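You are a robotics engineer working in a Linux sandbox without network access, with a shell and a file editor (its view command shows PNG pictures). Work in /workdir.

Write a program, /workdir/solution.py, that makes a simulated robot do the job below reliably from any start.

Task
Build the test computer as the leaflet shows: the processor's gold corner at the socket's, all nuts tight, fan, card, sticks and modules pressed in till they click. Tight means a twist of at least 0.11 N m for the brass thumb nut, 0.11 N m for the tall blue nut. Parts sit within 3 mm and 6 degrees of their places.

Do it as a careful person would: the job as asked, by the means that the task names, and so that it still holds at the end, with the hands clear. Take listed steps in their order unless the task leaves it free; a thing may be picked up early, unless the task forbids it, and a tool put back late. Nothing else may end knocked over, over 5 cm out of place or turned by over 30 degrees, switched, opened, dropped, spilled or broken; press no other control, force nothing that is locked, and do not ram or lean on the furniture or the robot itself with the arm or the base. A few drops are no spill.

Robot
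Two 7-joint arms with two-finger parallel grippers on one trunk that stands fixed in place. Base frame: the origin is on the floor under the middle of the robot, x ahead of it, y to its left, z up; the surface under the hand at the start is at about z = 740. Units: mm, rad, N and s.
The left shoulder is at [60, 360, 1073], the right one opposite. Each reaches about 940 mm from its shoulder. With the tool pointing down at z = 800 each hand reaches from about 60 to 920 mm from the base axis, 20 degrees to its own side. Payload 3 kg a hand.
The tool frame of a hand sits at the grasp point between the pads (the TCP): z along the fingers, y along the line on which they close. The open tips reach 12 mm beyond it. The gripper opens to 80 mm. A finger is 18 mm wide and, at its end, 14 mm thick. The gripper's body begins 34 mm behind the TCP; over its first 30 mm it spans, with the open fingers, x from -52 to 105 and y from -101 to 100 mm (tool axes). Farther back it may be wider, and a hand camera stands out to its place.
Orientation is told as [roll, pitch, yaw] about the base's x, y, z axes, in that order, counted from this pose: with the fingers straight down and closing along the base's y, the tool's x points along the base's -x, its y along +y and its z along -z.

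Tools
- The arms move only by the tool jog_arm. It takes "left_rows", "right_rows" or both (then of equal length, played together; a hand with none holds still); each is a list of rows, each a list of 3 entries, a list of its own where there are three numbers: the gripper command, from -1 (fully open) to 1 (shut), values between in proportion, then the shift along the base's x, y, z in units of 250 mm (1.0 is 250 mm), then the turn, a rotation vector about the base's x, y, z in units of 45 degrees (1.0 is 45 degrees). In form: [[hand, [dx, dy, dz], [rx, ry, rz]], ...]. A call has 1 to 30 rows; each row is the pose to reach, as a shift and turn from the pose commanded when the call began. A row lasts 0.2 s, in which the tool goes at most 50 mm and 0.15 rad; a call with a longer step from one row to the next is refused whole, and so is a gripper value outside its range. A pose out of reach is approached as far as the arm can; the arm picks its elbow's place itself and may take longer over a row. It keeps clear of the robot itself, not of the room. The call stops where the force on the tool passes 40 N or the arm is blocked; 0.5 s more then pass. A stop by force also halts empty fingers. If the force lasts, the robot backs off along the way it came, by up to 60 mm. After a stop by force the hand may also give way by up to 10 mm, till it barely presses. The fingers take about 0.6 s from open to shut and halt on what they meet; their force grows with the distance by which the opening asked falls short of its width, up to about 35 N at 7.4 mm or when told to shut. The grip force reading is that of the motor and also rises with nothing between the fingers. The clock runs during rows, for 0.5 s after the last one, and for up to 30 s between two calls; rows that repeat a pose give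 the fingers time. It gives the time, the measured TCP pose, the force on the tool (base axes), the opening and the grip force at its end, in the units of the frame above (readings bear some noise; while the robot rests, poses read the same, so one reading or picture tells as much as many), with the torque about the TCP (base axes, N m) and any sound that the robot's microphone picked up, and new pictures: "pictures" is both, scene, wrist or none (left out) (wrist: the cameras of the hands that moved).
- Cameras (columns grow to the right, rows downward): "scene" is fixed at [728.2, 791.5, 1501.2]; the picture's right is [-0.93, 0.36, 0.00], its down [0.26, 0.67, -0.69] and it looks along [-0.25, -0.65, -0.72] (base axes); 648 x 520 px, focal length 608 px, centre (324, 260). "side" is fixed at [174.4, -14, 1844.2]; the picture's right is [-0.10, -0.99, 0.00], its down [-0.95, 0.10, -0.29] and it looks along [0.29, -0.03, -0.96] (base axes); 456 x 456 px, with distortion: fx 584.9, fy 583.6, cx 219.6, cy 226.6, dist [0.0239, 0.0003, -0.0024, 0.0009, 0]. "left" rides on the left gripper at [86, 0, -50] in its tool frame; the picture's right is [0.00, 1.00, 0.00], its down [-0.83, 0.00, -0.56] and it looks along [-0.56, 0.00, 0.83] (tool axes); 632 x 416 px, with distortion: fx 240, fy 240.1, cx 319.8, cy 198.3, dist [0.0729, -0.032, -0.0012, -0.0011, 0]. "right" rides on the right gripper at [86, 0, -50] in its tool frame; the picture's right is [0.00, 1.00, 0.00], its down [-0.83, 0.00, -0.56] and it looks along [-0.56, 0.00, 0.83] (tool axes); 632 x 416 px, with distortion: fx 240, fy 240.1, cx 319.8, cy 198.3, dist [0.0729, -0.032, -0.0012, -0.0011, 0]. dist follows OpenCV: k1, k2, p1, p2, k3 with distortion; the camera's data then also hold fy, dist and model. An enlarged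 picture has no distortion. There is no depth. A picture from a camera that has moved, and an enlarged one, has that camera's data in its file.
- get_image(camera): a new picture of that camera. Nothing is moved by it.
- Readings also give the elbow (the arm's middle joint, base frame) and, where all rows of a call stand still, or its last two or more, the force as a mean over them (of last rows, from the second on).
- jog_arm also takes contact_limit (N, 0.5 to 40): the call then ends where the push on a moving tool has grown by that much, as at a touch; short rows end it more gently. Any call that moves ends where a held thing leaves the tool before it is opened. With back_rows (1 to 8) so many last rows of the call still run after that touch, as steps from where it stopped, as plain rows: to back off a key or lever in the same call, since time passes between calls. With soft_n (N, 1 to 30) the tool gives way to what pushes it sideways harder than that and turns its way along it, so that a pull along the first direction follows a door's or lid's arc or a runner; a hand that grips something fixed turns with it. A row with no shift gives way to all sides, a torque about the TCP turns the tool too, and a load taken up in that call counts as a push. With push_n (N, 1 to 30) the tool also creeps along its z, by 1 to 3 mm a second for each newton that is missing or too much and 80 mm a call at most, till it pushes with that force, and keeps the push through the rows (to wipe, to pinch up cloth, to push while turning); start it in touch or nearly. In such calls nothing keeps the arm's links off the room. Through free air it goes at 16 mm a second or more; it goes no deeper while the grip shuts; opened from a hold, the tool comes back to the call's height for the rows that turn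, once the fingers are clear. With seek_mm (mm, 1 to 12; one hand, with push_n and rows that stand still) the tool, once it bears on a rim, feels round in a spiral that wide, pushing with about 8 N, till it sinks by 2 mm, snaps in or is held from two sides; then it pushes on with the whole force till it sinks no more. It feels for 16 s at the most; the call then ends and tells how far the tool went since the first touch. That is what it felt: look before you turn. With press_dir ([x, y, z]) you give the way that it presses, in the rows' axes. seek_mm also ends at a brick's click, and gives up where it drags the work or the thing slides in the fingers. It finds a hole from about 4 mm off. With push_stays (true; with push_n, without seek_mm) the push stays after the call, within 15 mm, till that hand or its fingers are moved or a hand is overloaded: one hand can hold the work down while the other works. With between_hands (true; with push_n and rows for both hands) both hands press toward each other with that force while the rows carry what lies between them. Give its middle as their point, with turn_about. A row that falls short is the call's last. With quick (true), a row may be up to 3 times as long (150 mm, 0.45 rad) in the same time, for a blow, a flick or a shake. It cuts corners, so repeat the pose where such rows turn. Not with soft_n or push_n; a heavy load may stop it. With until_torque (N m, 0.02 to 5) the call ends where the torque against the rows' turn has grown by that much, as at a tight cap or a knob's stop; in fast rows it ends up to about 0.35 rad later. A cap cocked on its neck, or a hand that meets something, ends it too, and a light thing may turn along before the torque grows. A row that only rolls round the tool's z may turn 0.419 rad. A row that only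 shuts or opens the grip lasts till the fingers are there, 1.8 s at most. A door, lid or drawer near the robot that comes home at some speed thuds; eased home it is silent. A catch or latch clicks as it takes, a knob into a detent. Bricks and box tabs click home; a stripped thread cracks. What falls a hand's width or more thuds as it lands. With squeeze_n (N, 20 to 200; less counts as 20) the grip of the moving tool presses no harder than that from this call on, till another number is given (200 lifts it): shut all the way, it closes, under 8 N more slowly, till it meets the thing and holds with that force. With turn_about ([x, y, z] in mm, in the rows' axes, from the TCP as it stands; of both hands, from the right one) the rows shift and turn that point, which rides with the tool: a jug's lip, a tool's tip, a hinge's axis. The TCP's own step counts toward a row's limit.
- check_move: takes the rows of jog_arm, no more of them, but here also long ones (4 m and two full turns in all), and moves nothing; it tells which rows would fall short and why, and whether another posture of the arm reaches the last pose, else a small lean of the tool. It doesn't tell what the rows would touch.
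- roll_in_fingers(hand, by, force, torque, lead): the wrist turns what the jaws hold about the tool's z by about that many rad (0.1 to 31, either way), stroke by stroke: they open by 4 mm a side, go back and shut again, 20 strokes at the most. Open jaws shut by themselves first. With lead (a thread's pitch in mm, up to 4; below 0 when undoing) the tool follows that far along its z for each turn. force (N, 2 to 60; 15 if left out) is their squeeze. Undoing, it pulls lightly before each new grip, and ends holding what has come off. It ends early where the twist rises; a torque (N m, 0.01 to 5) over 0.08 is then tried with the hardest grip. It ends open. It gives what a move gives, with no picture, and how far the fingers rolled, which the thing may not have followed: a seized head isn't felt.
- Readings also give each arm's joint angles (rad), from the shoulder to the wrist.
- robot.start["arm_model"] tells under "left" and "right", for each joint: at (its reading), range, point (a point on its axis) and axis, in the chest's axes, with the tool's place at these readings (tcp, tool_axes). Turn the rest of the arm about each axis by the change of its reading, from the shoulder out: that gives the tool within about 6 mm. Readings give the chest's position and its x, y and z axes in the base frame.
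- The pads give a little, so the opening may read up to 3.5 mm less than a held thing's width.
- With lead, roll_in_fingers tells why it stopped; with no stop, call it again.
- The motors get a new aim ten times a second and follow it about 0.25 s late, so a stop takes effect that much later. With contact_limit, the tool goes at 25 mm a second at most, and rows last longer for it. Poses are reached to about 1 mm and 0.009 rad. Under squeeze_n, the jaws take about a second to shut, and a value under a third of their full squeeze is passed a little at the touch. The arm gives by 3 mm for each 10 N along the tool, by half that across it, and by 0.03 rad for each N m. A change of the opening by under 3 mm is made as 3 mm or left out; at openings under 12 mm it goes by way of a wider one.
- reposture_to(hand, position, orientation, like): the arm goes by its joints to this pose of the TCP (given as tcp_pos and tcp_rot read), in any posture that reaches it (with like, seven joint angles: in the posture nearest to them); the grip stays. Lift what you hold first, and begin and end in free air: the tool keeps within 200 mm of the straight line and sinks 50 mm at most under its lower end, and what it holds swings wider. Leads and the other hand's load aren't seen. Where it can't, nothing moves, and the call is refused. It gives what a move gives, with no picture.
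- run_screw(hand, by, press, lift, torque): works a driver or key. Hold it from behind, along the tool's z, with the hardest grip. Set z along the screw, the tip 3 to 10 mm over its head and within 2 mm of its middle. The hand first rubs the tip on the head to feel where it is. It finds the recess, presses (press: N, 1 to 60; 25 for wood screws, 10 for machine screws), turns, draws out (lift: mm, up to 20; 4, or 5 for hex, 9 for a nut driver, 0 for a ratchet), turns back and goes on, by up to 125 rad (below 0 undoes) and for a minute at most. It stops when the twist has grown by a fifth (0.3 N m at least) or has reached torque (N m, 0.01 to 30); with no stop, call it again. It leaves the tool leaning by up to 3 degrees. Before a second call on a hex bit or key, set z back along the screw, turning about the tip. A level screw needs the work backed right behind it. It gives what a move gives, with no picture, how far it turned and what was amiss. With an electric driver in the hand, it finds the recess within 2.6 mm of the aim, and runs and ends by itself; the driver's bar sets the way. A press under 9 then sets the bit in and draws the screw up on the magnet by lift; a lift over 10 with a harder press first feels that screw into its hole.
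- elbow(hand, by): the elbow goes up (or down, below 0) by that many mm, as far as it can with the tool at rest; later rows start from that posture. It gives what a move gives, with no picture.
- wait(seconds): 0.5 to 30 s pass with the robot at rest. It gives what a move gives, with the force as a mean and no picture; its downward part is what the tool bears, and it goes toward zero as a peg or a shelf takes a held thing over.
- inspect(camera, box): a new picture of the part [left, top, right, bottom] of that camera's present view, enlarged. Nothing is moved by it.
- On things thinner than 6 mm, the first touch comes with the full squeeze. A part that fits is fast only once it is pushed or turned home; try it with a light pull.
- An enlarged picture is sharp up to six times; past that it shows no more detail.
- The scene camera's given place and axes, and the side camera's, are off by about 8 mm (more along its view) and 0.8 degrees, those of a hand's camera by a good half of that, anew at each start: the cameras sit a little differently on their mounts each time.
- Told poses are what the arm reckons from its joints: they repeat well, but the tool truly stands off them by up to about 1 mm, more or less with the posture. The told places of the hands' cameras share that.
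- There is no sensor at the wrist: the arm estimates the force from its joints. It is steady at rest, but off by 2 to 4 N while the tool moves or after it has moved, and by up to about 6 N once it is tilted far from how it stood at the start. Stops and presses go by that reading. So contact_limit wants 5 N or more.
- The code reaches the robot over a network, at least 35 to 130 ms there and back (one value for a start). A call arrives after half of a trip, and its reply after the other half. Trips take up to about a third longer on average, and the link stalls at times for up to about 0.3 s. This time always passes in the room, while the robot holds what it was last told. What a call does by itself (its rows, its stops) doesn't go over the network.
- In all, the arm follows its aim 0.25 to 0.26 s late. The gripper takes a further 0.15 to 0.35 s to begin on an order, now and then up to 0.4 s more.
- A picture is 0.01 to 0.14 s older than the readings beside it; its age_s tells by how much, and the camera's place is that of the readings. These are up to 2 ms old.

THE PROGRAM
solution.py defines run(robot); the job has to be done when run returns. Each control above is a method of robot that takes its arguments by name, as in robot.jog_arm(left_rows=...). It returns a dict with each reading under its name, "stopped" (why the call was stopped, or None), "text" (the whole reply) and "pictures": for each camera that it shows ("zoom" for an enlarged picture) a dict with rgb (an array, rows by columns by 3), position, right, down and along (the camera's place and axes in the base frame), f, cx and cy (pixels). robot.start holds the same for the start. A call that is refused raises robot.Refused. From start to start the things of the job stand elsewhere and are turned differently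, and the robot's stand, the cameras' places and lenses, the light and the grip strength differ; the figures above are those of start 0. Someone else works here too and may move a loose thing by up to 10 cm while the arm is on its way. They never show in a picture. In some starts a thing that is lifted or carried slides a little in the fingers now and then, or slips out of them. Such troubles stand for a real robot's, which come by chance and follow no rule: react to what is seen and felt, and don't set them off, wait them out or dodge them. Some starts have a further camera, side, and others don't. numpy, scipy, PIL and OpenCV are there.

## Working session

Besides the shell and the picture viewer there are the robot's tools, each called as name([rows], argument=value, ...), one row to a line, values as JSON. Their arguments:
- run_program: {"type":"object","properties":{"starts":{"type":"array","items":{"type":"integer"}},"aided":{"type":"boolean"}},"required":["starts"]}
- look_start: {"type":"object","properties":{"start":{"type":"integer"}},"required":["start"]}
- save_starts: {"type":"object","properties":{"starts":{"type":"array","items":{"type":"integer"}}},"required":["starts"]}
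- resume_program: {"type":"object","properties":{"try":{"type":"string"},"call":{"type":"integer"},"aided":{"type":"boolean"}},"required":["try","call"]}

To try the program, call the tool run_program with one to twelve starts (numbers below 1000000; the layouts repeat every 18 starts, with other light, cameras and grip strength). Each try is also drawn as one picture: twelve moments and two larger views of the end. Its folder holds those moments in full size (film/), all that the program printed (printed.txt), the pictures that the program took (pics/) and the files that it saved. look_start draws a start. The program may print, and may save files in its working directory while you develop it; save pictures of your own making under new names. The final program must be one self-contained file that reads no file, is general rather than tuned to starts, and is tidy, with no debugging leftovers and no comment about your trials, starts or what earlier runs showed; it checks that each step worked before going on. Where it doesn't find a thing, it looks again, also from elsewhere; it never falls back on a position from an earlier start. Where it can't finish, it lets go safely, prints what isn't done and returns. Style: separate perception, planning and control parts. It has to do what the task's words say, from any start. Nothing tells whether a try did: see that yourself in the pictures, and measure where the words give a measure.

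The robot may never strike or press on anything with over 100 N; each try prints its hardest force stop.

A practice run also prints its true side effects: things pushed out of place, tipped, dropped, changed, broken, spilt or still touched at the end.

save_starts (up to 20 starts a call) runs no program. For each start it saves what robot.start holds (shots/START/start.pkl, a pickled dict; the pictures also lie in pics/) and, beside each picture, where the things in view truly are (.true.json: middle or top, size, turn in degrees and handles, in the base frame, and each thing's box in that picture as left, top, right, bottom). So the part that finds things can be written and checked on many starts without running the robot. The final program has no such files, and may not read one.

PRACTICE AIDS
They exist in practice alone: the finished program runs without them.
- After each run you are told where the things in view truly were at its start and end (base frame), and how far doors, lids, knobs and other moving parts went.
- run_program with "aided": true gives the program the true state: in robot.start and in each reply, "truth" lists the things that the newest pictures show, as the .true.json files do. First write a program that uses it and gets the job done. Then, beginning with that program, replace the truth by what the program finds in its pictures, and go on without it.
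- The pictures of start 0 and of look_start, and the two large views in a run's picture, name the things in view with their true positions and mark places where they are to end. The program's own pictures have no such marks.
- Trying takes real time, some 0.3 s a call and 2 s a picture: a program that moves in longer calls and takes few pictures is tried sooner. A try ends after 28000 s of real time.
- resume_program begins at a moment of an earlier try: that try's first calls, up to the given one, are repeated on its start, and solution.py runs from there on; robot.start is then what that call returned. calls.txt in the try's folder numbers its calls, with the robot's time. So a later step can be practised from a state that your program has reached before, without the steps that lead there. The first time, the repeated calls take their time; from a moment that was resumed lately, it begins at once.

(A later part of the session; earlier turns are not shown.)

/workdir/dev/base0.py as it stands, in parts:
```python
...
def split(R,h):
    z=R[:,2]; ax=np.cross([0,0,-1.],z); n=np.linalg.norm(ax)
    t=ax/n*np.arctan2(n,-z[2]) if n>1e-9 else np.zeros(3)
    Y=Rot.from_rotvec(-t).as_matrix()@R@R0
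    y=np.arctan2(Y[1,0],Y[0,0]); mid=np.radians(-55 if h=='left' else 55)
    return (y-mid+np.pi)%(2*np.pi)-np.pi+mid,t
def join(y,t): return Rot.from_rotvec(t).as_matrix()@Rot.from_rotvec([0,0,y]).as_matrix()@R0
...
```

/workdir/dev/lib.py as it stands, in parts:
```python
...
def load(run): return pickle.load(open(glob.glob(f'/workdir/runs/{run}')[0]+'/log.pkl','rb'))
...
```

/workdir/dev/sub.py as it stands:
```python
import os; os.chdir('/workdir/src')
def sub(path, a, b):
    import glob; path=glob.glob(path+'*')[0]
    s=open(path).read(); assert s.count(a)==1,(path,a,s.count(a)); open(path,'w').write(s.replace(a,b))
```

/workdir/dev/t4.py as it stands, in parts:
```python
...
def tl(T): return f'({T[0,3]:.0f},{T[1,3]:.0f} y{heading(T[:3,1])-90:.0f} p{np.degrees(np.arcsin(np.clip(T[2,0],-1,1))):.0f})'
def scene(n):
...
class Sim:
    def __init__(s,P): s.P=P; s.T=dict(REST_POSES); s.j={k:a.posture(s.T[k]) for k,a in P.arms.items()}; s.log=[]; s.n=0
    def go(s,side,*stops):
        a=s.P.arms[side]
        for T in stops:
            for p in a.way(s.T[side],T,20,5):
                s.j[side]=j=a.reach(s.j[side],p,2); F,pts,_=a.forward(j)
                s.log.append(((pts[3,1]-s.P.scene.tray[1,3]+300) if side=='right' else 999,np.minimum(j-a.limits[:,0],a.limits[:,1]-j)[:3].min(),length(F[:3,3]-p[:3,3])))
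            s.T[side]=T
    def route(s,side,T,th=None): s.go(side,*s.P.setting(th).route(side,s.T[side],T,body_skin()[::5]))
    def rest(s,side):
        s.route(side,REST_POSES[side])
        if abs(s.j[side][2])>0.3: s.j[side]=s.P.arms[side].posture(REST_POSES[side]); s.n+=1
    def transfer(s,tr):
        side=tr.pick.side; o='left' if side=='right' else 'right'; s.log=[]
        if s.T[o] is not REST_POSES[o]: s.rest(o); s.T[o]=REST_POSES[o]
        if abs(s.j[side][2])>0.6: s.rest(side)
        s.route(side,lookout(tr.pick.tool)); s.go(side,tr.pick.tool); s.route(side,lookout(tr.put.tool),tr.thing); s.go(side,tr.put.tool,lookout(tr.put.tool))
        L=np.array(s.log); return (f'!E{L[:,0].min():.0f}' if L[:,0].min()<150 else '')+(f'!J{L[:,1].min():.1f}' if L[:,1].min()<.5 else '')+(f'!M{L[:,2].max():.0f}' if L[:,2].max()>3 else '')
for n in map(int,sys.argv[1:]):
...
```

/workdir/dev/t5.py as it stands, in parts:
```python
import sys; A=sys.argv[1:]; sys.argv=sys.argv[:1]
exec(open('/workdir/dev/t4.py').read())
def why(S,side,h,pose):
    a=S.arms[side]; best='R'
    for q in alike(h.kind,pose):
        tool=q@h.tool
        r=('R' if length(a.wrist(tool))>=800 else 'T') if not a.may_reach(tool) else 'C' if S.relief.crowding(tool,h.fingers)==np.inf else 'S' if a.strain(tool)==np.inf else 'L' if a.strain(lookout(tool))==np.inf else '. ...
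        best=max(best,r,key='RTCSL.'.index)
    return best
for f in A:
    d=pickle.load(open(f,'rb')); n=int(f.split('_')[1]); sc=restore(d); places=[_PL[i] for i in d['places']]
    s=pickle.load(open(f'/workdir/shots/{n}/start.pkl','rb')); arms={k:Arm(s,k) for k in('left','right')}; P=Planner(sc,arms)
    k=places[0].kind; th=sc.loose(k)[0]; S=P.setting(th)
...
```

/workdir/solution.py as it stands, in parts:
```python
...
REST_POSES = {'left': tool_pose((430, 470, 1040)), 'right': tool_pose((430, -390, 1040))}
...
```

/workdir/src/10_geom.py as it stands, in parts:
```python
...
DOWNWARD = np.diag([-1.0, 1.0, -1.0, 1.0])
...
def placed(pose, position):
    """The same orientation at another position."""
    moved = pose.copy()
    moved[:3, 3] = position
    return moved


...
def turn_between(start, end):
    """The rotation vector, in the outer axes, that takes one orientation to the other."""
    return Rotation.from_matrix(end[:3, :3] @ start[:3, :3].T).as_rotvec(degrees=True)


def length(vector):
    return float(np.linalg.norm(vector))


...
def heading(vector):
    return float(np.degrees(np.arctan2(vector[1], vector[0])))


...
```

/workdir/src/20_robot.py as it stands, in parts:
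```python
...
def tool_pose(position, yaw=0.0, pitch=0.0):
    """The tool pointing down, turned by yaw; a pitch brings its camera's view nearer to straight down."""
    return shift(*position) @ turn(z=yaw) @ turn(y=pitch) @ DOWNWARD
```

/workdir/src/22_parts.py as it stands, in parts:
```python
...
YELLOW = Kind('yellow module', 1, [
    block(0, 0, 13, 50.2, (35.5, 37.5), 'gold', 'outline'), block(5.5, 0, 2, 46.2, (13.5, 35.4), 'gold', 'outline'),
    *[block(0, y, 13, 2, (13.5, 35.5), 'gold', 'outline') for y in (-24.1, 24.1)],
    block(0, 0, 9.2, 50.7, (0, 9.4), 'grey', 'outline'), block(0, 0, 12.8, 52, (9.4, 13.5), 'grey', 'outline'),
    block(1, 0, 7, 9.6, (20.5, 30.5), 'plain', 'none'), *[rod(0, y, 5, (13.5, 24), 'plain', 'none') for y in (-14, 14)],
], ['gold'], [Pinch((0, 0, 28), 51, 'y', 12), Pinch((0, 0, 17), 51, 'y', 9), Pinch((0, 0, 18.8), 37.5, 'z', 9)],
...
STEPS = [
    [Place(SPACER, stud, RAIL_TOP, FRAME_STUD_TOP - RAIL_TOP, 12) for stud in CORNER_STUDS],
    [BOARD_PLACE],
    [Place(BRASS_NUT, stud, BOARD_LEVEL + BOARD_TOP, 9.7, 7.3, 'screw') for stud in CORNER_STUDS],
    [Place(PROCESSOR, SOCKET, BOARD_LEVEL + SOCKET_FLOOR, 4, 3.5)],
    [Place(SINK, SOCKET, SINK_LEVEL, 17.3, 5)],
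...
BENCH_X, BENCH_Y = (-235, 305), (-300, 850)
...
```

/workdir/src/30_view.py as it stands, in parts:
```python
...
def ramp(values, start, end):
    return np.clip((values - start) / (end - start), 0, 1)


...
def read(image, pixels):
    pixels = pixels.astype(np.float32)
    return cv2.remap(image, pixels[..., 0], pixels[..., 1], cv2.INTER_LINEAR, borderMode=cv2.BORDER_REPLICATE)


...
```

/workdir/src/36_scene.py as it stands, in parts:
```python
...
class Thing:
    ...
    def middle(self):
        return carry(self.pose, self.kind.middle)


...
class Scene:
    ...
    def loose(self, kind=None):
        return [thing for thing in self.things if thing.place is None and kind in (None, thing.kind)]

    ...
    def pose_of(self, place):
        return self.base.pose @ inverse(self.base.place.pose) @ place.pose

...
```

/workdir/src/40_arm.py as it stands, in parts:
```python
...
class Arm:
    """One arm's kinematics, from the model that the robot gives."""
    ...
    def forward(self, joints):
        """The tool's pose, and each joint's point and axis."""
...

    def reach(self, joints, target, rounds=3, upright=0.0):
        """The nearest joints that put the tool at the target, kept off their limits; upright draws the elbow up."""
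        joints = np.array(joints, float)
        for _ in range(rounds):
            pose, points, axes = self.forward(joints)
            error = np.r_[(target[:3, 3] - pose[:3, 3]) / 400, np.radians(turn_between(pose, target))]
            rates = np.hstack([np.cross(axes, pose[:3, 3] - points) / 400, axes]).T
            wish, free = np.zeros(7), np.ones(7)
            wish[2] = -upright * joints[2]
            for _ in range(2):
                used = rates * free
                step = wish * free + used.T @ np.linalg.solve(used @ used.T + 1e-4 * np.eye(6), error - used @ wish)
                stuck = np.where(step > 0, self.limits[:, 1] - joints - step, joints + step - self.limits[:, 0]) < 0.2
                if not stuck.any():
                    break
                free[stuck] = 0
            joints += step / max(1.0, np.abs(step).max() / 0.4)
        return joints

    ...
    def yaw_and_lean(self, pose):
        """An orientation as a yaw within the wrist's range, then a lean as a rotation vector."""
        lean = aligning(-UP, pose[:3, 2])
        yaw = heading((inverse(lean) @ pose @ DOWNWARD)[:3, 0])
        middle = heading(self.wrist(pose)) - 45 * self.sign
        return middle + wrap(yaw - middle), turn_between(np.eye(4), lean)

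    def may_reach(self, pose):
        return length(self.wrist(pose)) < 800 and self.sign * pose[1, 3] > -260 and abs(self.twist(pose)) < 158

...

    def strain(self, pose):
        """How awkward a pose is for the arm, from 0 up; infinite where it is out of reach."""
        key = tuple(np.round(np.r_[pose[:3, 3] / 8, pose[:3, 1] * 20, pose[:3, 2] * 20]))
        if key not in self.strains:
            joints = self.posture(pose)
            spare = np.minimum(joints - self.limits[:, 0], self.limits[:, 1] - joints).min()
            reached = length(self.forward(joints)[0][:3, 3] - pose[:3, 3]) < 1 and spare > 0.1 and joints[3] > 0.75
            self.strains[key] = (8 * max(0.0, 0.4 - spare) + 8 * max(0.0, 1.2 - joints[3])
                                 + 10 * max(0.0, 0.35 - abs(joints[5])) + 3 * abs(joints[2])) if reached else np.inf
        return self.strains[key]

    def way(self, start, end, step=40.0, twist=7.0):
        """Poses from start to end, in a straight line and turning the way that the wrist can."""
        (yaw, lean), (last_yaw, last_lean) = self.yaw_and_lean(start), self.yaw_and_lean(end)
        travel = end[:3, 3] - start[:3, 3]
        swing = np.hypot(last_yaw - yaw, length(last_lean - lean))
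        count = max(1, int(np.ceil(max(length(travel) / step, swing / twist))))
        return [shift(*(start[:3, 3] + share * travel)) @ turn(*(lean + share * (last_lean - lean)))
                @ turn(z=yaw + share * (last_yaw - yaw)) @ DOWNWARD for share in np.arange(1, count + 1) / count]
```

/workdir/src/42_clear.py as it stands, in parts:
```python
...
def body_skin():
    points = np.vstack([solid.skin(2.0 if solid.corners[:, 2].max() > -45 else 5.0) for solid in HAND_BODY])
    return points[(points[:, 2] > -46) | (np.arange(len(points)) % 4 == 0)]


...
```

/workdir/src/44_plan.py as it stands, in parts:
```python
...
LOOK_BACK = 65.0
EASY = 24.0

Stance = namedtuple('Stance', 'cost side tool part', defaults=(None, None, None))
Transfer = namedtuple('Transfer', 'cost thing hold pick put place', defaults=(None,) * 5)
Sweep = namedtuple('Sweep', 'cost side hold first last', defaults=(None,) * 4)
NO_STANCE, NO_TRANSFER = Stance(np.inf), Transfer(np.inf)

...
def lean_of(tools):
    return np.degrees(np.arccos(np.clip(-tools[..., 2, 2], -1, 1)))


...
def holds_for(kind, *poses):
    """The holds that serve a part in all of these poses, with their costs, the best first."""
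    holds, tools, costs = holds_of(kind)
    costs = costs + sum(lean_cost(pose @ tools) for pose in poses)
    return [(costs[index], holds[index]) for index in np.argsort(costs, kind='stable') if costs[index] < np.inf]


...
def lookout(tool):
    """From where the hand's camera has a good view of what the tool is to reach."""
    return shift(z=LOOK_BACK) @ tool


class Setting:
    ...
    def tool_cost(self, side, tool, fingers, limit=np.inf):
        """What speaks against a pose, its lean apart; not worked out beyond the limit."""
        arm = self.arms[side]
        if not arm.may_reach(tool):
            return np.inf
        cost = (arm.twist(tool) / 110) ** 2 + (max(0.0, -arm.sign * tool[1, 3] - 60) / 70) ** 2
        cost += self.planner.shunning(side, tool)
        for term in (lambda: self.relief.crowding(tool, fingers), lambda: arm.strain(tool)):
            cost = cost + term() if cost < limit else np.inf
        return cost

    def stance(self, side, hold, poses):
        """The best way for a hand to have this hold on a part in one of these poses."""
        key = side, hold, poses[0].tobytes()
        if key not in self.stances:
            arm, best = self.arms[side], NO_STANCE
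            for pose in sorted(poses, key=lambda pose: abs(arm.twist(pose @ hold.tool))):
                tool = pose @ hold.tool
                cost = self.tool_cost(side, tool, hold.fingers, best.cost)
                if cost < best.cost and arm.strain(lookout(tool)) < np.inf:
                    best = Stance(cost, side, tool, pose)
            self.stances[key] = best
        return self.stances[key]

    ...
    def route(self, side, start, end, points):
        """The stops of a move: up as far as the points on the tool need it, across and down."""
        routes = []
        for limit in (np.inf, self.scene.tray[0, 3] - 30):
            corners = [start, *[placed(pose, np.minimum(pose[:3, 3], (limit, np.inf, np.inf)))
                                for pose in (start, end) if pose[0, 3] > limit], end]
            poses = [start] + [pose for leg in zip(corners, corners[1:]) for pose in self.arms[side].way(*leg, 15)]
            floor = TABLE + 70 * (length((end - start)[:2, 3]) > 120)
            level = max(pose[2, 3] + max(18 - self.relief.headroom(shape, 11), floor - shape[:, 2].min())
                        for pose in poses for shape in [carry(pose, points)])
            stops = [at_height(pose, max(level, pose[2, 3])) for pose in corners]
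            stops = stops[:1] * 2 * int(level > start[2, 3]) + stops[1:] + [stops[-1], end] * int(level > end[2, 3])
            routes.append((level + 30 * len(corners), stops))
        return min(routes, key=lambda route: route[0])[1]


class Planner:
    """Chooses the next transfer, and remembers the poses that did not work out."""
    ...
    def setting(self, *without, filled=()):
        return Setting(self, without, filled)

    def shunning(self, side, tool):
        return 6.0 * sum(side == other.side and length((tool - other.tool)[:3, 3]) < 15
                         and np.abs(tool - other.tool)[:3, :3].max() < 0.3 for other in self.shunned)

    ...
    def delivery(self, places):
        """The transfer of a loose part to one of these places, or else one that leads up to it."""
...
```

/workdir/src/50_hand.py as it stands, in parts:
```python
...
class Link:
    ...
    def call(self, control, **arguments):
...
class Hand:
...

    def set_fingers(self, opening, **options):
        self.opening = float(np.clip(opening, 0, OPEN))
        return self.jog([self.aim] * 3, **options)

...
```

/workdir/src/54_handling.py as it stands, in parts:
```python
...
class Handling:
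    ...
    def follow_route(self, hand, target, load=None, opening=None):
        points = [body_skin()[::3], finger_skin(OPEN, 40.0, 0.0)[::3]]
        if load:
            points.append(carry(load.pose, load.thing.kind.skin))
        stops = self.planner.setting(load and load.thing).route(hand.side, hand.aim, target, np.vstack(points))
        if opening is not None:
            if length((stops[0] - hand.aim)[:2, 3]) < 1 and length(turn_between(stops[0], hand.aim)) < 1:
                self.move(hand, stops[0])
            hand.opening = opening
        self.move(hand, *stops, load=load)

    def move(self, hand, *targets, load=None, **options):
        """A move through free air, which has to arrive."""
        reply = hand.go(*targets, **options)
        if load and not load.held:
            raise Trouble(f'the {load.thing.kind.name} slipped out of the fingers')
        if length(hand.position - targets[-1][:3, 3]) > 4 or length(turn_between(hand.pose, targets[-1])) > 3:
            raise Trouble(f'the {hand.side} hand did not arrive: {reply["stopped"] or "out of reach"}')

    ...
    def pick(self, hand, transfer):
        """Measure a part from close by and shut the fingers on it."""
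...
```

```bash
cd /workdir
cat > /tmp/e.py <<'E'
exec(open('/workdir/dev/sub.py').read())
sub('40','''kept off their limits; upright draws the elbow up."""''','''kept off their limits.

        upright draws the elbow upward, or else into line with a wrist that is nearly straight.
        """''')
sub('40',"            wish[2] = -upright * joints[2]\n","            wish[[2, 4]] = -upright * joints[[2, 4]] * (1, 2.5 * ramp(joints[5], 0.9, 0.4))\n")
sub('40',"""                stuck = np.where(step > 0, self.limits[:, 1] - joints - step, joints + step - self.limits[:, 0]) < 0.2
""","""                stuck = self.spare(joints + step) < np.minimum(0.15, self.spare(joints))
""")
sub('40',"    def reach(self","""    def spare(self, joints):
        return np.minimum(joints - self.limits[:, 0], self.limits[:, 1] - joints)

    def reach(self""")
sub('40',"abs(self.twist(pose)) < 158","abs(self.twist(pose)) < 152")
s=open('/workdir/src/40_arm.py').read()
a=s.index("    def strain("); b=s.index("    def way(")
s=s[:a]+'''    def strain(self, pose):
        """How awkward a pose is for the arm, from 0 up and infinite out of reach; and the elbow's y."""
        key = tuple(np.round(np.r_[pose[:3, 3] / 8, pose[:3, 1] * 20, pose[:3, 2] * 20]))
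        if key not in self.strains:
            joints = self.posture(pose)
            tool, points, _ = self.forward(joints)
            spare = self.spare(joints).min()
            reached = length(tool[:3, 3] - pose[:3, 3]) < 1 and spare > 0.16 and joints[3] > 0.75
            cost = (12 * max(0.0, 0.45 - spare) + 8 * max(0.0, 1.2 - joints[3]) + 2 * abs(joints[2])
                    + 4 * max(0.0, 0.5 - abs(joints[5])) * (1 + abs(joints[4])))
            self.strains[key] = cost if reached else np.inf, points[3, 1]
        return self.strains[key]

    def follow(self, joints, stops):
        """The joints all along a move through some stops, as the arm's own control would take them."""
        track = [np.array(joints, float)]
        for start, end in zip(stops, stops[1:]):
            for pose in self.way(start, end, 25, 6):
                track.append(self.reach(track[-1], pose, rounds=2))
        return np.array(track)

'''+s[b:]
open('/workdir/src/40_arm.py','w').write(s)
sub('44',"lambda: arm.strain(tool)):","lambda: self.planner.strain(side, tool)):")
sub('44',"and arm.strain(lookout(tool)) < np.inf","and self.planner.strain(side, lookout(tool)) < np.inf")
sub('44',"""    def shunning(self""","""    def elbow_cost(self, elbow_y):
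        room = elbow_y - self.scene.tray[1, 3] - BENCH_Y[0]
        return max(0.0, 170 - room) / 10 if room > ELBOW_ROOM else np.inf

    def strain(self, side, tool):
        cost, elbow_y = self.arms[side].strain(tool)
        return cost + self.elbow_cost(elbow_y)

    def roughness(self, side, joints, stops):
        \"\"\"How badly the arm would fare on a move, where below 1 is well; and its joints at the end.\"\"\"
        arm = self.arms[side]
        track = arm.follow(joints, stops)
        frames = [arm.forward(joints) for joints in track]
        spare = arm.spare(track).min(0)
        faults = [(0.45 - spare[[0, 1, 2, 4]].min()) / 0.1, (0.3 - spare.min()) / 0.12,
                  np.abs(np.diff(track, axis=0)).max() / 0.35, length((frames[-1][0] - stops[-1])[:3, 3]) / 3,
                  min(self.elbow_cost(min(frame[1][3, 1] for frame in frames)) / 4.5, 9.0)]
        return max(faults), track[-1]

    def shunning(self""")
sub('44',"EASY = 24.0\n","EASY = 24.0\nELBOW_ROOM = 115.0\n")
sub('44',"NO_STANCE, NO_TRANSFER","Passage = namedtuple('Passage', 'before swing posture after', defaults=((),) * 3)\nNO_STANCE, NO_TRANSFER") if False else None
sub('44',"NO_STANCE, NO_TRANSFER = ","Passage = namedtuple('Passage', 'stops posture onward', defaults=(None, ()))\nNO_STANCE, NO_TRANSFER = ")
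sub('44',"""        return min(routes, key=lambda route: route[0])[1]
""","""        return [start] + min(routes, key=lambda route: route[0])[1]

    def passage(self, side, joints, start, end, points, loaded):
        \"\"\"A route. Where the arm would fare badly on it, or its posture has drifted, it leads to a
        roomy spot first, where the arm takes a fresh posture, and onward from there.\"\"\"
        arm, rate = self.arms[side], functools.partial(self.planner.roughness, side)
        stops, posture = self.route(side, start, end, points), arm.posture(end)
        roughness, ending = rate(joints, stops)
        drifted = abs(ending[2]) > abs(posture[2]) + (1.2 if loaded else 0.6)
        if roughness < 1 and not drifted:
            return Passage(stops)
        hub = min(self.scene.tray[0, 3] - 30, 600), -30 + 130 * arm.sign, 1010
        inward = [self.route(side, start, placed(pose, hub), points) for pose in (arm.levelled(start), start)]
        inward = min(inward, key=lambda stops: max(0.9, rate(joints, stops)[0]))
        onward = [self.route(side, placed(pose, hub), end, points) for pose in (arm.levelled(end), end)]
        postures = [arm.posture(onward[0][0]), rate(posture, onward[1][::-1])[1]]
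        rates = [max(0.9, rate(*option)[0]) for option in zip(postures, onward)]
        if max(rate(joints, inward)[0], min(rates)) > max(1.0, roughness):
            return Passage(stops)
        return Passage(inward, postures[np.argmin(rates)], onward[np.argmin(rates)])
""")
sub('40',"    def may_reach(","""    def levelled(self, pose):
        \"\"\"The pose without its lean, and turned no further than the wrist has to spare.\"\"\"
        twist = self.twist(pose)
        return tool_pose(pose[:3, 3], self.yaw_and_lean(pose)[0] - twist + np.clip(twist, -70, 70))

    def may_reach(""")
sub('54',"""        stops = self.planner.setting(load and load.thing).route(hand.side, hand.aim, target, np.vstack(points))
        if opening is not None:
            if length((stops[0] - hand.aim)[:2, 3]) < 1 and length(turn_between(stops[0], hand.aim)) < 1:
                self.move(hand, stops[0])
            hand.opening = opening
        self.move(hand, *stops, load=load)
""","""        passage = self.planner.setting(load and load.thing).passage(
            hand.side, hand.joints, hand.aim, target, np.vstack(points), bool(load))
        rise, *stops = passage.stops[1:]
        if opening is not None:
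            if length((rise - hand.aim)[:2, 3]) < 1 and length(turn_between(rise, hand.aim)) < 1:
                self.move(hand, rise)
            hand.opening = opening
        self.move(hand, rise, *stops, load=load)
        if passage.onward:
            hand.take_posture(passage.onward[0], passage.posture)
            self.move(hand, *passage.onward, load=load)
""")
sub('50',"""    def set_fingers(""","""    def take_posture(self, pose, joints):
        angles = Rotation.from_matrix((pose @ DOWNWARD)[:3, :3]).as_euler('xyz')
        self.link.call('reposture_to', hand=self.side, position=pose[:3, 3].tolist(), orientation=angles.tolist(),
                       like=np.asarray(joints).tolist())
        self.aim = self.pose

    def set_fingers(""")
s=open('/workdir/dev/t4.py').read()
a=s.index("    def route(s,side,T"); b=s.index("    def transfer(s,tr)")
s=s[:a]+'''    def route(s,side,T,th=None):
        p=s.P.setting(th).passage(side,s.j[side],s.T[side],T,body_skin()[::5],bool(th)); s.go(side,*p.stops)
        if p.onward: s.j[side]=p.posture; s.T[side]=p.onward[0]; s.go(side,*p.onward); s.n+=1; s.h+='H' if th else 'h'
    def rest(s,side): s.route(side,REST_POSES[side])
'''+s[b:]
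s=s.replace("        if abs(s.j[side][2])>0.6: s.rest(side)\n","").replace("; s.log=[]\n","; s.log=[]; s.h=''\n").replace("L=np.array(s.log); return (","L=np.array(s.log); return s.h+(")
open('/workdir/dev/t4.py','w').write(s)
E
python3 /tmp/e.py; rm -f /tmp/fail_*; (timeout 560 python3 dev/t4.py 0 6 2 7 > /tmp/o1 2>&1 &  timeout 560 python3 dev/t4.py 11 13 15 3 5 >/tmp/o2 2>&1; wait); cat /tmp/o1 /tmp/o2 | sed -E 's/~[lr][0-9]+ / /g; s/\^[0-9]o?//g; s/ miss//g'
```

```text
0 | spa l4 l4 l4 | mai l2 | bra r2 l2 l2 l2 | pro r10 | hea r3 | blu r22p42/40 [blu l36] l17p46/36 | fan r3h | mem r3 r2 | net r2 | red r2 | pur r1 | yel r28p42/48H 112s rep2
6 | spa r3 r4 r3 l6 | mai l3 | bra l2 r3 r2 r3 | pro r10 | hea r7p20/20 | blu l18p42/40 [blu l48h] r18p41/40 | fan r4 | mem r3 r2 | net r2 | red r2 | pur r1 | yel r28p42/48H!J0.2 188s rep2
2 | spa r4 r6 l4 l5 | mai l1 | bra l2 r2 r2 l3 | pro r18 | hea r2 | blu r22p46/36 [blu l44] r19p37/44 | fan r1 | mem r3 r2 | net r2 | red r1 | pur r1 | yel [yel r47hH!E59!J0.2!M875] r27p46/44H 181s rep3
7 | spa r4 r4 l3 | mai l2 | bra l2 r3 r2 | pro r18 | hea r21p44/44 | blu l21p37/44 l27p46/36!J0.4 | fan r2h | mem r3 r2 | net r2 | red r1 | pur r1 | yel [yel r48] l29p38/52H 74s rep2
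11 | spa l4 l6 | mai l2 | bra l2 l2 l2 l3 | pro r11 | hea r2 | blu r1 l22p34/48 | fan r2 | mem r3!E128 r2 | net r2 | red r2 | pur r1 | yel [yel r48!E137] l27p46/44H 90s rep1
13 | spa l4 l7h l6 l20 | mai l2 | bra l2 r3h | pro r18 | hea r2 | blu l22p46/36 [blu l42] r18p41/40 | fan r2 | mem r3 r2 | net r2 | red r1 | pur r1 | yel [yel r47!E148] r27p46/44H 152s rep3
15 | spa l4 l10p16/16!J0.5 | mai l2 | bra l1 r2 r2 | pro r9 | hea r2 | blu r0 r18p46/36H | fan r1 | mem r3 r2 | net r1 | red r2 | pur r1 | yel FAIL 36s rep1
3 | spa l5 l7 | mai l4 | bra l2 r2 r2 r4 | pro r10 | hea r6p16/16 | blu l1 [blu l40] l20p46/36 | fan r2 | mem r3 r2 | net r2 | red r2 | pur r1 | yel [yel r47H!E104!M724] r27p46/44hH!E98!M803 148s rep3
```

```bash
cd /workdir; cat > /tmp/c.py <<'E'
import sys; sys.argv=sys.argv[:1]
exec(open('/workdir/dev/t5.py').read().split("for f in A:")[0].replace("A=sys.argv[1:]; ",""))
for n in(2,3,15):
    s=pickle.load(open(f'/workdir/shots/{n}/start.pkl','rb')); arms={k:Arm(s,k) for k in('left','right')}
    sc=scene(n); P=Planner(sc,arms)
    for places in STEPS[:-1]:
        for pl in places:
            th=(sc.loose(pl.kind) or [None])[0]
            if th: th.pose=sc.pose_of(pl); th.place=pl
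    th=sc.loose(YELLOW)[0]; print(n,th.middle.round(),heading(th.pose[:3,2]))
    tr=P.delivery(STEPS[-1])
    if not tr.thing:
        S=P.setting(th)
        for pin in YELLOW.pinches:
          for sg in(1,-1):
            hs=[h for _,h in holds_for(YELLOW,th.pose) if h.pinch is pin and h.tool[:3,1]@pin.axis*sg>0 and lean_of(th.pose@h.tool)<12]
            print(pin.spot,sg,''.join(why(S,'right',h,th.pose) if h.fits else 'x' for h in hs))
        continue
    a=arms['right']; print(tl(tr.pick.tool),tl(tr.put.tool),tr.hold.pinch.spot,a.posture(tr.pick.tool),a.posture(tr.put.tool),a.twist(tr.pick.tool))
    j=a.posture(REST_POSES['right']); T=REST_POSES['right']
    for E in(lookout(tr.pick.tool),tr.pick.tool,lookout(tr.put.tool)):
        S=P.setting(th); p=S.passage('right',j,T,E,body_skin()[::5],False); r,j=P.roughness('right',j,p.stops); print('  ',round(r,1),j,[tl(q) for q in p.stops])
        if p.onward: r,j=P.roughness('right',p.posture,p.onward); print('   hub',p.posture,round(r,1),j)
        T=E
E
sed -i "s/a.strain(tool)==/S.planner.strain(side,tool)==/; s/a.strain(lookout(tool))==/S.planner.strain(side,lookout(tool))==/" dev/t5.py; python3 /tmp/c.py
```

```text
2 [ 471. -482.  746.] -155.6743546299762
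(463,-485 y24 p6) (461,-60 y0 p6) [ 0.  0. 28.] [-0.15  0.41 -0.13  2.56 -0.06  0.26 -0.63] [0.54 0.53 0.09 2.29 0.04 0.41 0.58] -5.2861238802978505
   0.1 [ 0.2   0.15  0.16  2.05 -0.03  0.95  0.38] ['(620,-360 y0 p0)', '(600,-160 y0 p0)']
   hub [ 0.51  0.2  -0.16  1.95  0.03  1.1  -0.09] 1.9 [ 1.09  0.73 -1.22  2.51  1.03  0.75 -1.4 ]
   1.9 [ 0.45  0.52 -0.58  2.51  0.7   0.35 -1.18] ['(463,-485 y24 p6)', '(463,-485 y24 p6)', '(463,-485 y24 p6)', '(463,-485 y24 p6)', '(463,-485 y24 p6)', '(463,-485 y24 p6)']
   9.0 [ 0.22  0.15  0.14  2.05 -0.02  0.95 -0.05] ['(463,-485 y24 p6)', '(463,-485 y24 p6)', '(463,-485 y24 p6)', '(600,-160 y24 p0)', '(600,-160 y24 p0)', '(600,-160 y24 p0)']
   hub [ 0.35  0.15  0.    2.05 -0.    0.95  0.17] 0.1 [0.53 0.36 0.1  2.33 0.05 0.54 0.58]
3 [ 468. -469.  746.] 40.40526929576812
(476,-462 y40 p10) (458,-489 y30 p10) [ 0.  0. 28.] [ 0.07  0.44 -0.25  2.51 -0.09  0.32 -0.79] [-0.03  0.42 -0.24  2.54 -0.08  0.32 -0.69] 5.436436683186997
   0.2 [-0.12  0.22 -0.1   2.55 -0.25  0.49 -0.69] ['(620,-360 y0 p0)', '(476,-462 y40 p10)']
   0.2 [-0.11  0.42 -0.11  2.51 -0.29  0.33 -0.65] ['(476,-462 y40 p10)', '(476,-462 y40 p10)']
   0.2 [ 0.17  0.03  0.22  2.2  -0.01  0.91 -0.32] ['(476,-462 y40 p10)', '(476,-462 y40 p10)', '(476,-462 y40 p10)', '(555,-160 y40 p0)']
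   hub [ 0.38  0.03  0.    2.2  -0.    0.91 -0.14] 1.6 [ 0.56  0.3  -0.78  2.58  0.2   0.49 -0.91]
15 [ 673. -434.  746.] 36.85001673484639
[ 0.  0. 28.] 1 CCCCCCCCCCCCCCCCCCCCCCCCCCCCCCCCCCCCCCCCCCCCCCCCCCCCCC
[ 0.  0. 28.] -1 TTTTTTTTTTTTTTTTTTTTTTTTTTTTTTTTTTTTTTTTTTTTTTTTTTTTTT
[ 0.  0. 17.] 1 CCCCCCCCCCCCCCCCCCCCCCCCCCCCCCCCCCCCCCCCCC
[ 0.  0. 17.] -1 TTTTTTTTTTTTTTTTTTTTTTTTTTTTTTTTTTTTTTTTTT
[ 0.   0.  18.8] 1 CCCCCCCCCCCCCCCCCCCCCCCCCCCCCCCCCCCCCCCCCC
[ 0.   0.  18.8] -1 CCCCCCCCCCCCCCCCCCCCCCCCCCCCCCCCCCCCCCCCCC
```

```bash
cd /workdir; wc -l src/*; cat dev/build.sh; cat dev/cfg.json
```

```text
    24 src/00_head.py
   190 src/10_geom.py
    42 src/20_robot.py
   201 src/22_parts.py
   236 src/30_view.py
    14 src/32_camera.py
   187 src/34_find.py
   124 src/36_scene.py
   125 src/40_arm.py
    64 src/42_clear.py
   340 src/44_plan.py
   124 src/50_hand.py
    80 src/52_eyes.py
   287 src/54_handling.py
   132 src/60_job.py
  2170 total
#!/bin/bash
# build.sh [extra files]: solution.py = src + extras
cd /workdir; cat src/*.py "$@" | sed -e :a -e '/^\n*$/{$d;N;ba' -e '}' > solution.py; python3 -m py_compile solution.py
{"stop":1}
```

```bash
cd /workdir; cat src/00_head.py src/10_geom.py src/20_robot.py
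```

```text
"""Builds the test computer of the leaflet with two arms and their hand cameras.

The file has these parts, each using only the ones before it:
geometry, the shapes of things, perception, planning, control and the job's steps.
Lengths are in mm and angles in degrees unless a name says otherwise.
"""
import copy
import functools
import itertools
from collections import namedtuple

import cv2
import numpy as np
from scipy.spatial.transform import Rotation


class Trouble(Exception):
    """A step did not work and cannot be mended where it was noticed."""


class BuildMoved(Trouble):
    """The frame, with all that is on it, is not where it was last seen."""


# ---------------------------------------------------------------------------
# Geometry
# ---------------------------------------------------------------------------

UP = np.array([0.0, 0.0, 1.0])
DOWNWARD = np.diag([-1.0, 1.0, -1.0, 1.0])


def shift(x=0.0, y=0.0, z=0.0):
    pose = np.eye(4)
    pose[:3, 3] = x, y, z
    return pose


def turn(x=0.0, y=0.0, z=0.0):
    """The pose of a rotation vector."""
    pose = np.eye(4)
    pose[:3, :3] = Rotation.from_rotvec([x, y, z], degrees=True).as_matrix()
    return pose


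def inverse(pose):
    back = np.eye(4)
    back[:3, :3] = pose[:3, :3].T
    back[:3, 3] = -pose[:3, :3].T @ pose[:3, 3]
    return back


def carry(pose, points):
    return np.asarray(points, float) @ pose[:3, :3].T + pose[:3, 3]


def placed(pose, position):
    """The same orientation at another position."""
    moved = pose.copy()
    moved[:3, 3] = position
    return moved


def at_height(pose, height):
    return placed(pose, (*pose[:2, 3], height))


def turn_between(start, end):
    """The rotation vector, in the outer axes, that takes one orientation to the other."""
    return Rotation.from_matrix(end[:3, :3] @ start[:3, :3].T).as_rotvec(degrees=True)


def length(vector):
    return float(np.linalg.norm(vector))


def unit(vectors):
    vectors = np.asarray(vectors, float)
    return vectors / np.maximum(np.linalg.norm(vectors, axis=-1, keepdims=True), 1e-9)


def wrap(angle, period=360.0):
    return (angle + period / 2) % period - period / 2


def heading(vector):
    return float(np.degrees(np.arctan2(vector[1], vector[0])))


def angle_between(first, second):
    return float(np.degrees(np.arccos(np.clip(unit(first) @ unit(second), -1, 1))))


def aligning(start, end):
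    """The least rotation that takes one direction to the other."""
    return turn(*unit(np.cross(start, end)) * angle_between(start, end))


class Solid:
    """A convex prism. Without height it is a mark on a surface.

    tint names its colour; show tells which edges a camera may rely on:
    'all', 'outline', 'top' or 'none'.
    """

    def __init__(self, outline, low, high, tint=None, show='all', at=None):
        outline = np.array(outline, float)
        at = np.eye(4) if at is None else at
        ahead = np.roll(outline, -1, 0)
        if np.sum(outline[:, 0] * ahead[:, 1] - outline[:, 1] * ahead[:, 0]) < 0:
            outline = outline[::-1]
        count = len(outline)
        along = unit(np.roll(outline, -1, 0) - outline)
        normals = np.vstack([np.c_[along[:, 1], -along[:, 0], np.zeros(count)], UP, -UP])
        top = carry(at, np.c_[outline, np.full(count, high)])
        bottom = carry(at, np.c_[outline, np.full(count, low)])
        self.tint, self.show, self.flat = tint, show, high <= low
        self.corners = np.vstack([top, bottom])
        self.middle = self.corners.mean(0)
        self.radius = np.linalg.norm(self.corners - self.middle, axis=1).max()
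        self.normals = normals @ at[:3, :3].T
        self.levels = np.sum(self.normals * np.vstack([top, top[0], bottom[0]]), 1)
        side = np.arange(count)
        self.starts = np.vstack([top, bottom, bottom])
        self.ends = np.vstack([np.roll(top, -1, 0), np.roll(bottom, -1, 0), top])
        self.faces = np.c_[np.r_[side, side, side],
                           np.r_[np.full(count, count), np.full(count, count + 1), np.roll(side, 1)]]
        self.group = np.repeat([0, 1, 2], count)
        self.smooth = (self.group == 2) & (count > 12)

    def moved(self, pose):
        other = copy.copy(self)
        other.corners, other.middle, other.starts, other.ends = (
            carry(pose, points) for points in (self.corners, self.middle, self.starts, self.ends))
        other.normals = self.normals @ pose[:3, :3].T
        other.levels = self.levels + other.normals @ pose[:3, 3]
        return other

    def distance(self, points):
        """A lower bound of each point's distance, negative inside."""
        return (points @ self.normals.T - self.levels).max(-1)

    def skin(self, gap=3.0):
        """Points on the edges, and more sparsely all over the faces."""
        points = [np.linspace(start, end, int(length(end - start) / gap) + 2)
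                  for start, end in zip(self.starts, self.ends)]
        top, bottom = np.split(self.corners, 2)
        reach = np.arange(-self.radius, self.radius, 2.5 * gap)
        across = unit(top[1] - top[0])
        grid = np.array(list(itertools.product(reach, reach))) @ [across, np.cross(self.normals[-2], across)]
        grid = grid[self.distance(self.middle + grid) < 0]
        rim = np.vstack(points[:len(top)]) - top.mean(0)
        points += [ring.mean(0) + grid for ring in (top, bottom)]
        points += [middle + rim[::2] for middle in
                   np.linspace(top.mean(0), bottom.mean(0), int(length(top[0] - bottom[0]) / (2.5 * gap)) + 2)]
        points = np.vstack(points)
        return points[np.unique(np.round(points / (0.6 * gap)), axis=0, return_index=True)[1]]

    def hides(self, eye, points, margin):
        """Which points the solid, grown by margin, hides from the eye."""
        room = self.levels + margin - self.normals @ eye
        rate = (points - eye) @ self.normals.T
        with np.errstate(divide='ignore', invalid='ignore'):
            crossing = room / rate
        enter = np.where(rate < 0, crossing, 0.0).max(1)
        leave = np.where(rate >= 0, crossing, 1.0).min(1)
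        return enter < np.minimum(leave, 1.0)

    def edges_from(self, eye):
        """The edges to be seen from the eye: starts, ends and which are on the outline."""
        facing = self.normals @ eye > self.levels
        first, second = facing[self.faces].T
        if self.flat:
            keep = (self.group == 0) & second
            return self.starts[keep], self.ends[keep], np.ones(keep.sum(), bool)
        outline = first != second
        keep = {'all': outline | (first & second & ~self.smooth), 'outline': outline,
                'top': (self.group == 0) & second}[self.show]
        return self.starts[keep], self.ends[keep], outline[keep]


def moved(solids, pose):
    return [solid.moved(pose) for solid in solids]


def box(xs, ys, zs, tint=None, show='all', at=None):
    outline = [(xs[0], ys[0]), (xs[1], ys[0]), (xs[1], ys[1]), (xs[0], ys[1])]
    return Solid(outline, zs[0], zs[1], tint, show, at)


def block(x, y, long, wide, zs, tint=None, show='all'):
    return box((x - long / 2, x + long / 2), (y - wide / 2, y + wide / 2), zs, tint, show)


def rod(x, y, diameter, zs, tint=None, show='all', at=None):
    angles = np.linspace(0, 2 * np.pi, 32, endpoint=False)
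    outline = np.c_[np.cos(angles), np.sin(angles)] * diameter / 2 * 1.003 + (x, y)
    return Solid(outline, zs[0], zs[1], tint, show, at)


class Seam:
    """A lone straight edge that a camera may rely on."""

    flat, show, tint = True, 'all', None

    def __init__(self, start, end):
        self.starts, self.ends = np.array([start], float), np.array([end], float)
        self.middle = (self.starts[0] + self.ends[0]) / 2
        self.radius = length(self.ends[0] - self.middle)

    def edges_from(self, eye):
        return self.starts, self.ends, np.array([False])


# ---------------------------------------------------------------------------
# Shapes: the hand
# ---------------------------------------------------------------------------

TABLE = 740.0
OPEN = 80.0
FINGER_TIP = 12.0
CAMERA_MOUNT = shift(86, 0, -50) @ turn(y=-34.25) @ turn(z=90)
# Outlines in (y, z) become prisms along x in this frame.
ALONG_X = np.array([[0, 0, 1, 0], [1, 0, 0, 0], [0, 1, 0, 0], [0, 0, 0, 1.0]])
# Outlines in (z, x) become prisms along y in this frame.
ALONG_Y = np.array([[0, 1, 0, 0], [0, 0, 1, 0], [1, 0, 0, 0], [0, 0, 0, 1.0]])

# Crisp edges of one finger, with y counted outward from its pad's face.
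FINGER_SEAMS = [((7, 1.5, 11), (7, 12.5, 11)), ((9, 9.42, -4.6), (9, 9.42, 6.4)),
                ((9, 14.32, -4.6), (9, 14.32, 6.4)), ((-9, 0.7, -5.54), (-9, 7, -5.54)),
                ((8, 8.02, -6.19), (-8, 8.02, -6.19)), ((9.04, 15.64, -6.15), (9.93, 21.72, -16.65)),
                ((-8.83, 7.97, -6.15), (-9.9, 15.19, -18.65)), ((-9, 0.12, -5.1), (-9, 0.12, 0.4))]
PAD_OUTLINE = [(-6, -9), (7.5, -9), (11, -7), (12, -4), (12, 4), (11, 7), (7.5, 9), (-6, 9)]
SHANK_OUTLINE = [(8, -6), (15.6, -6), (27, -25), (27, -35), (14, -35)]
HAND_BODY = [box((-22, 22), (-102, 102), (-100, -34)), box((-53, -20), (-20, 20), (-90, -42)),
             box((68, 110), (-18, 18), (-82, -38)), box((20, 75), (-8, 8), (-100, -60)),
             rod(0, 0, 110, (-210, -95))]


def finger_seams(width):
    return [Seam(*[(x, side * (y + width / 2), z) for x, y, z in seam]) for seam in FINGER_SEAMS for side in (-1, 1)]


def finger_solids(width):
    solids = []
    for side in (-1, 1):
        solids.append(Solid(PAD_OUTLINE, *sorted((side * width / 2, side * (width / 2 + 14.3))), at=ALONG_Y))
        solids.append(Solid([(side * (y + width / 2), z) for y, z in SHANK_OUTLINE], -10.5, 10.5, at=ALONG_X))
    return solids


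def tool_pose(position, yaw=0.0, pitch=0.0):
    """The tool pointing down, turned by yaw; a pitch brings its camera's view nearer to straight down."""
    return shift(*position) @ turn(z=yaw) @ turn(y=pitch) @ DOWNWARD
```

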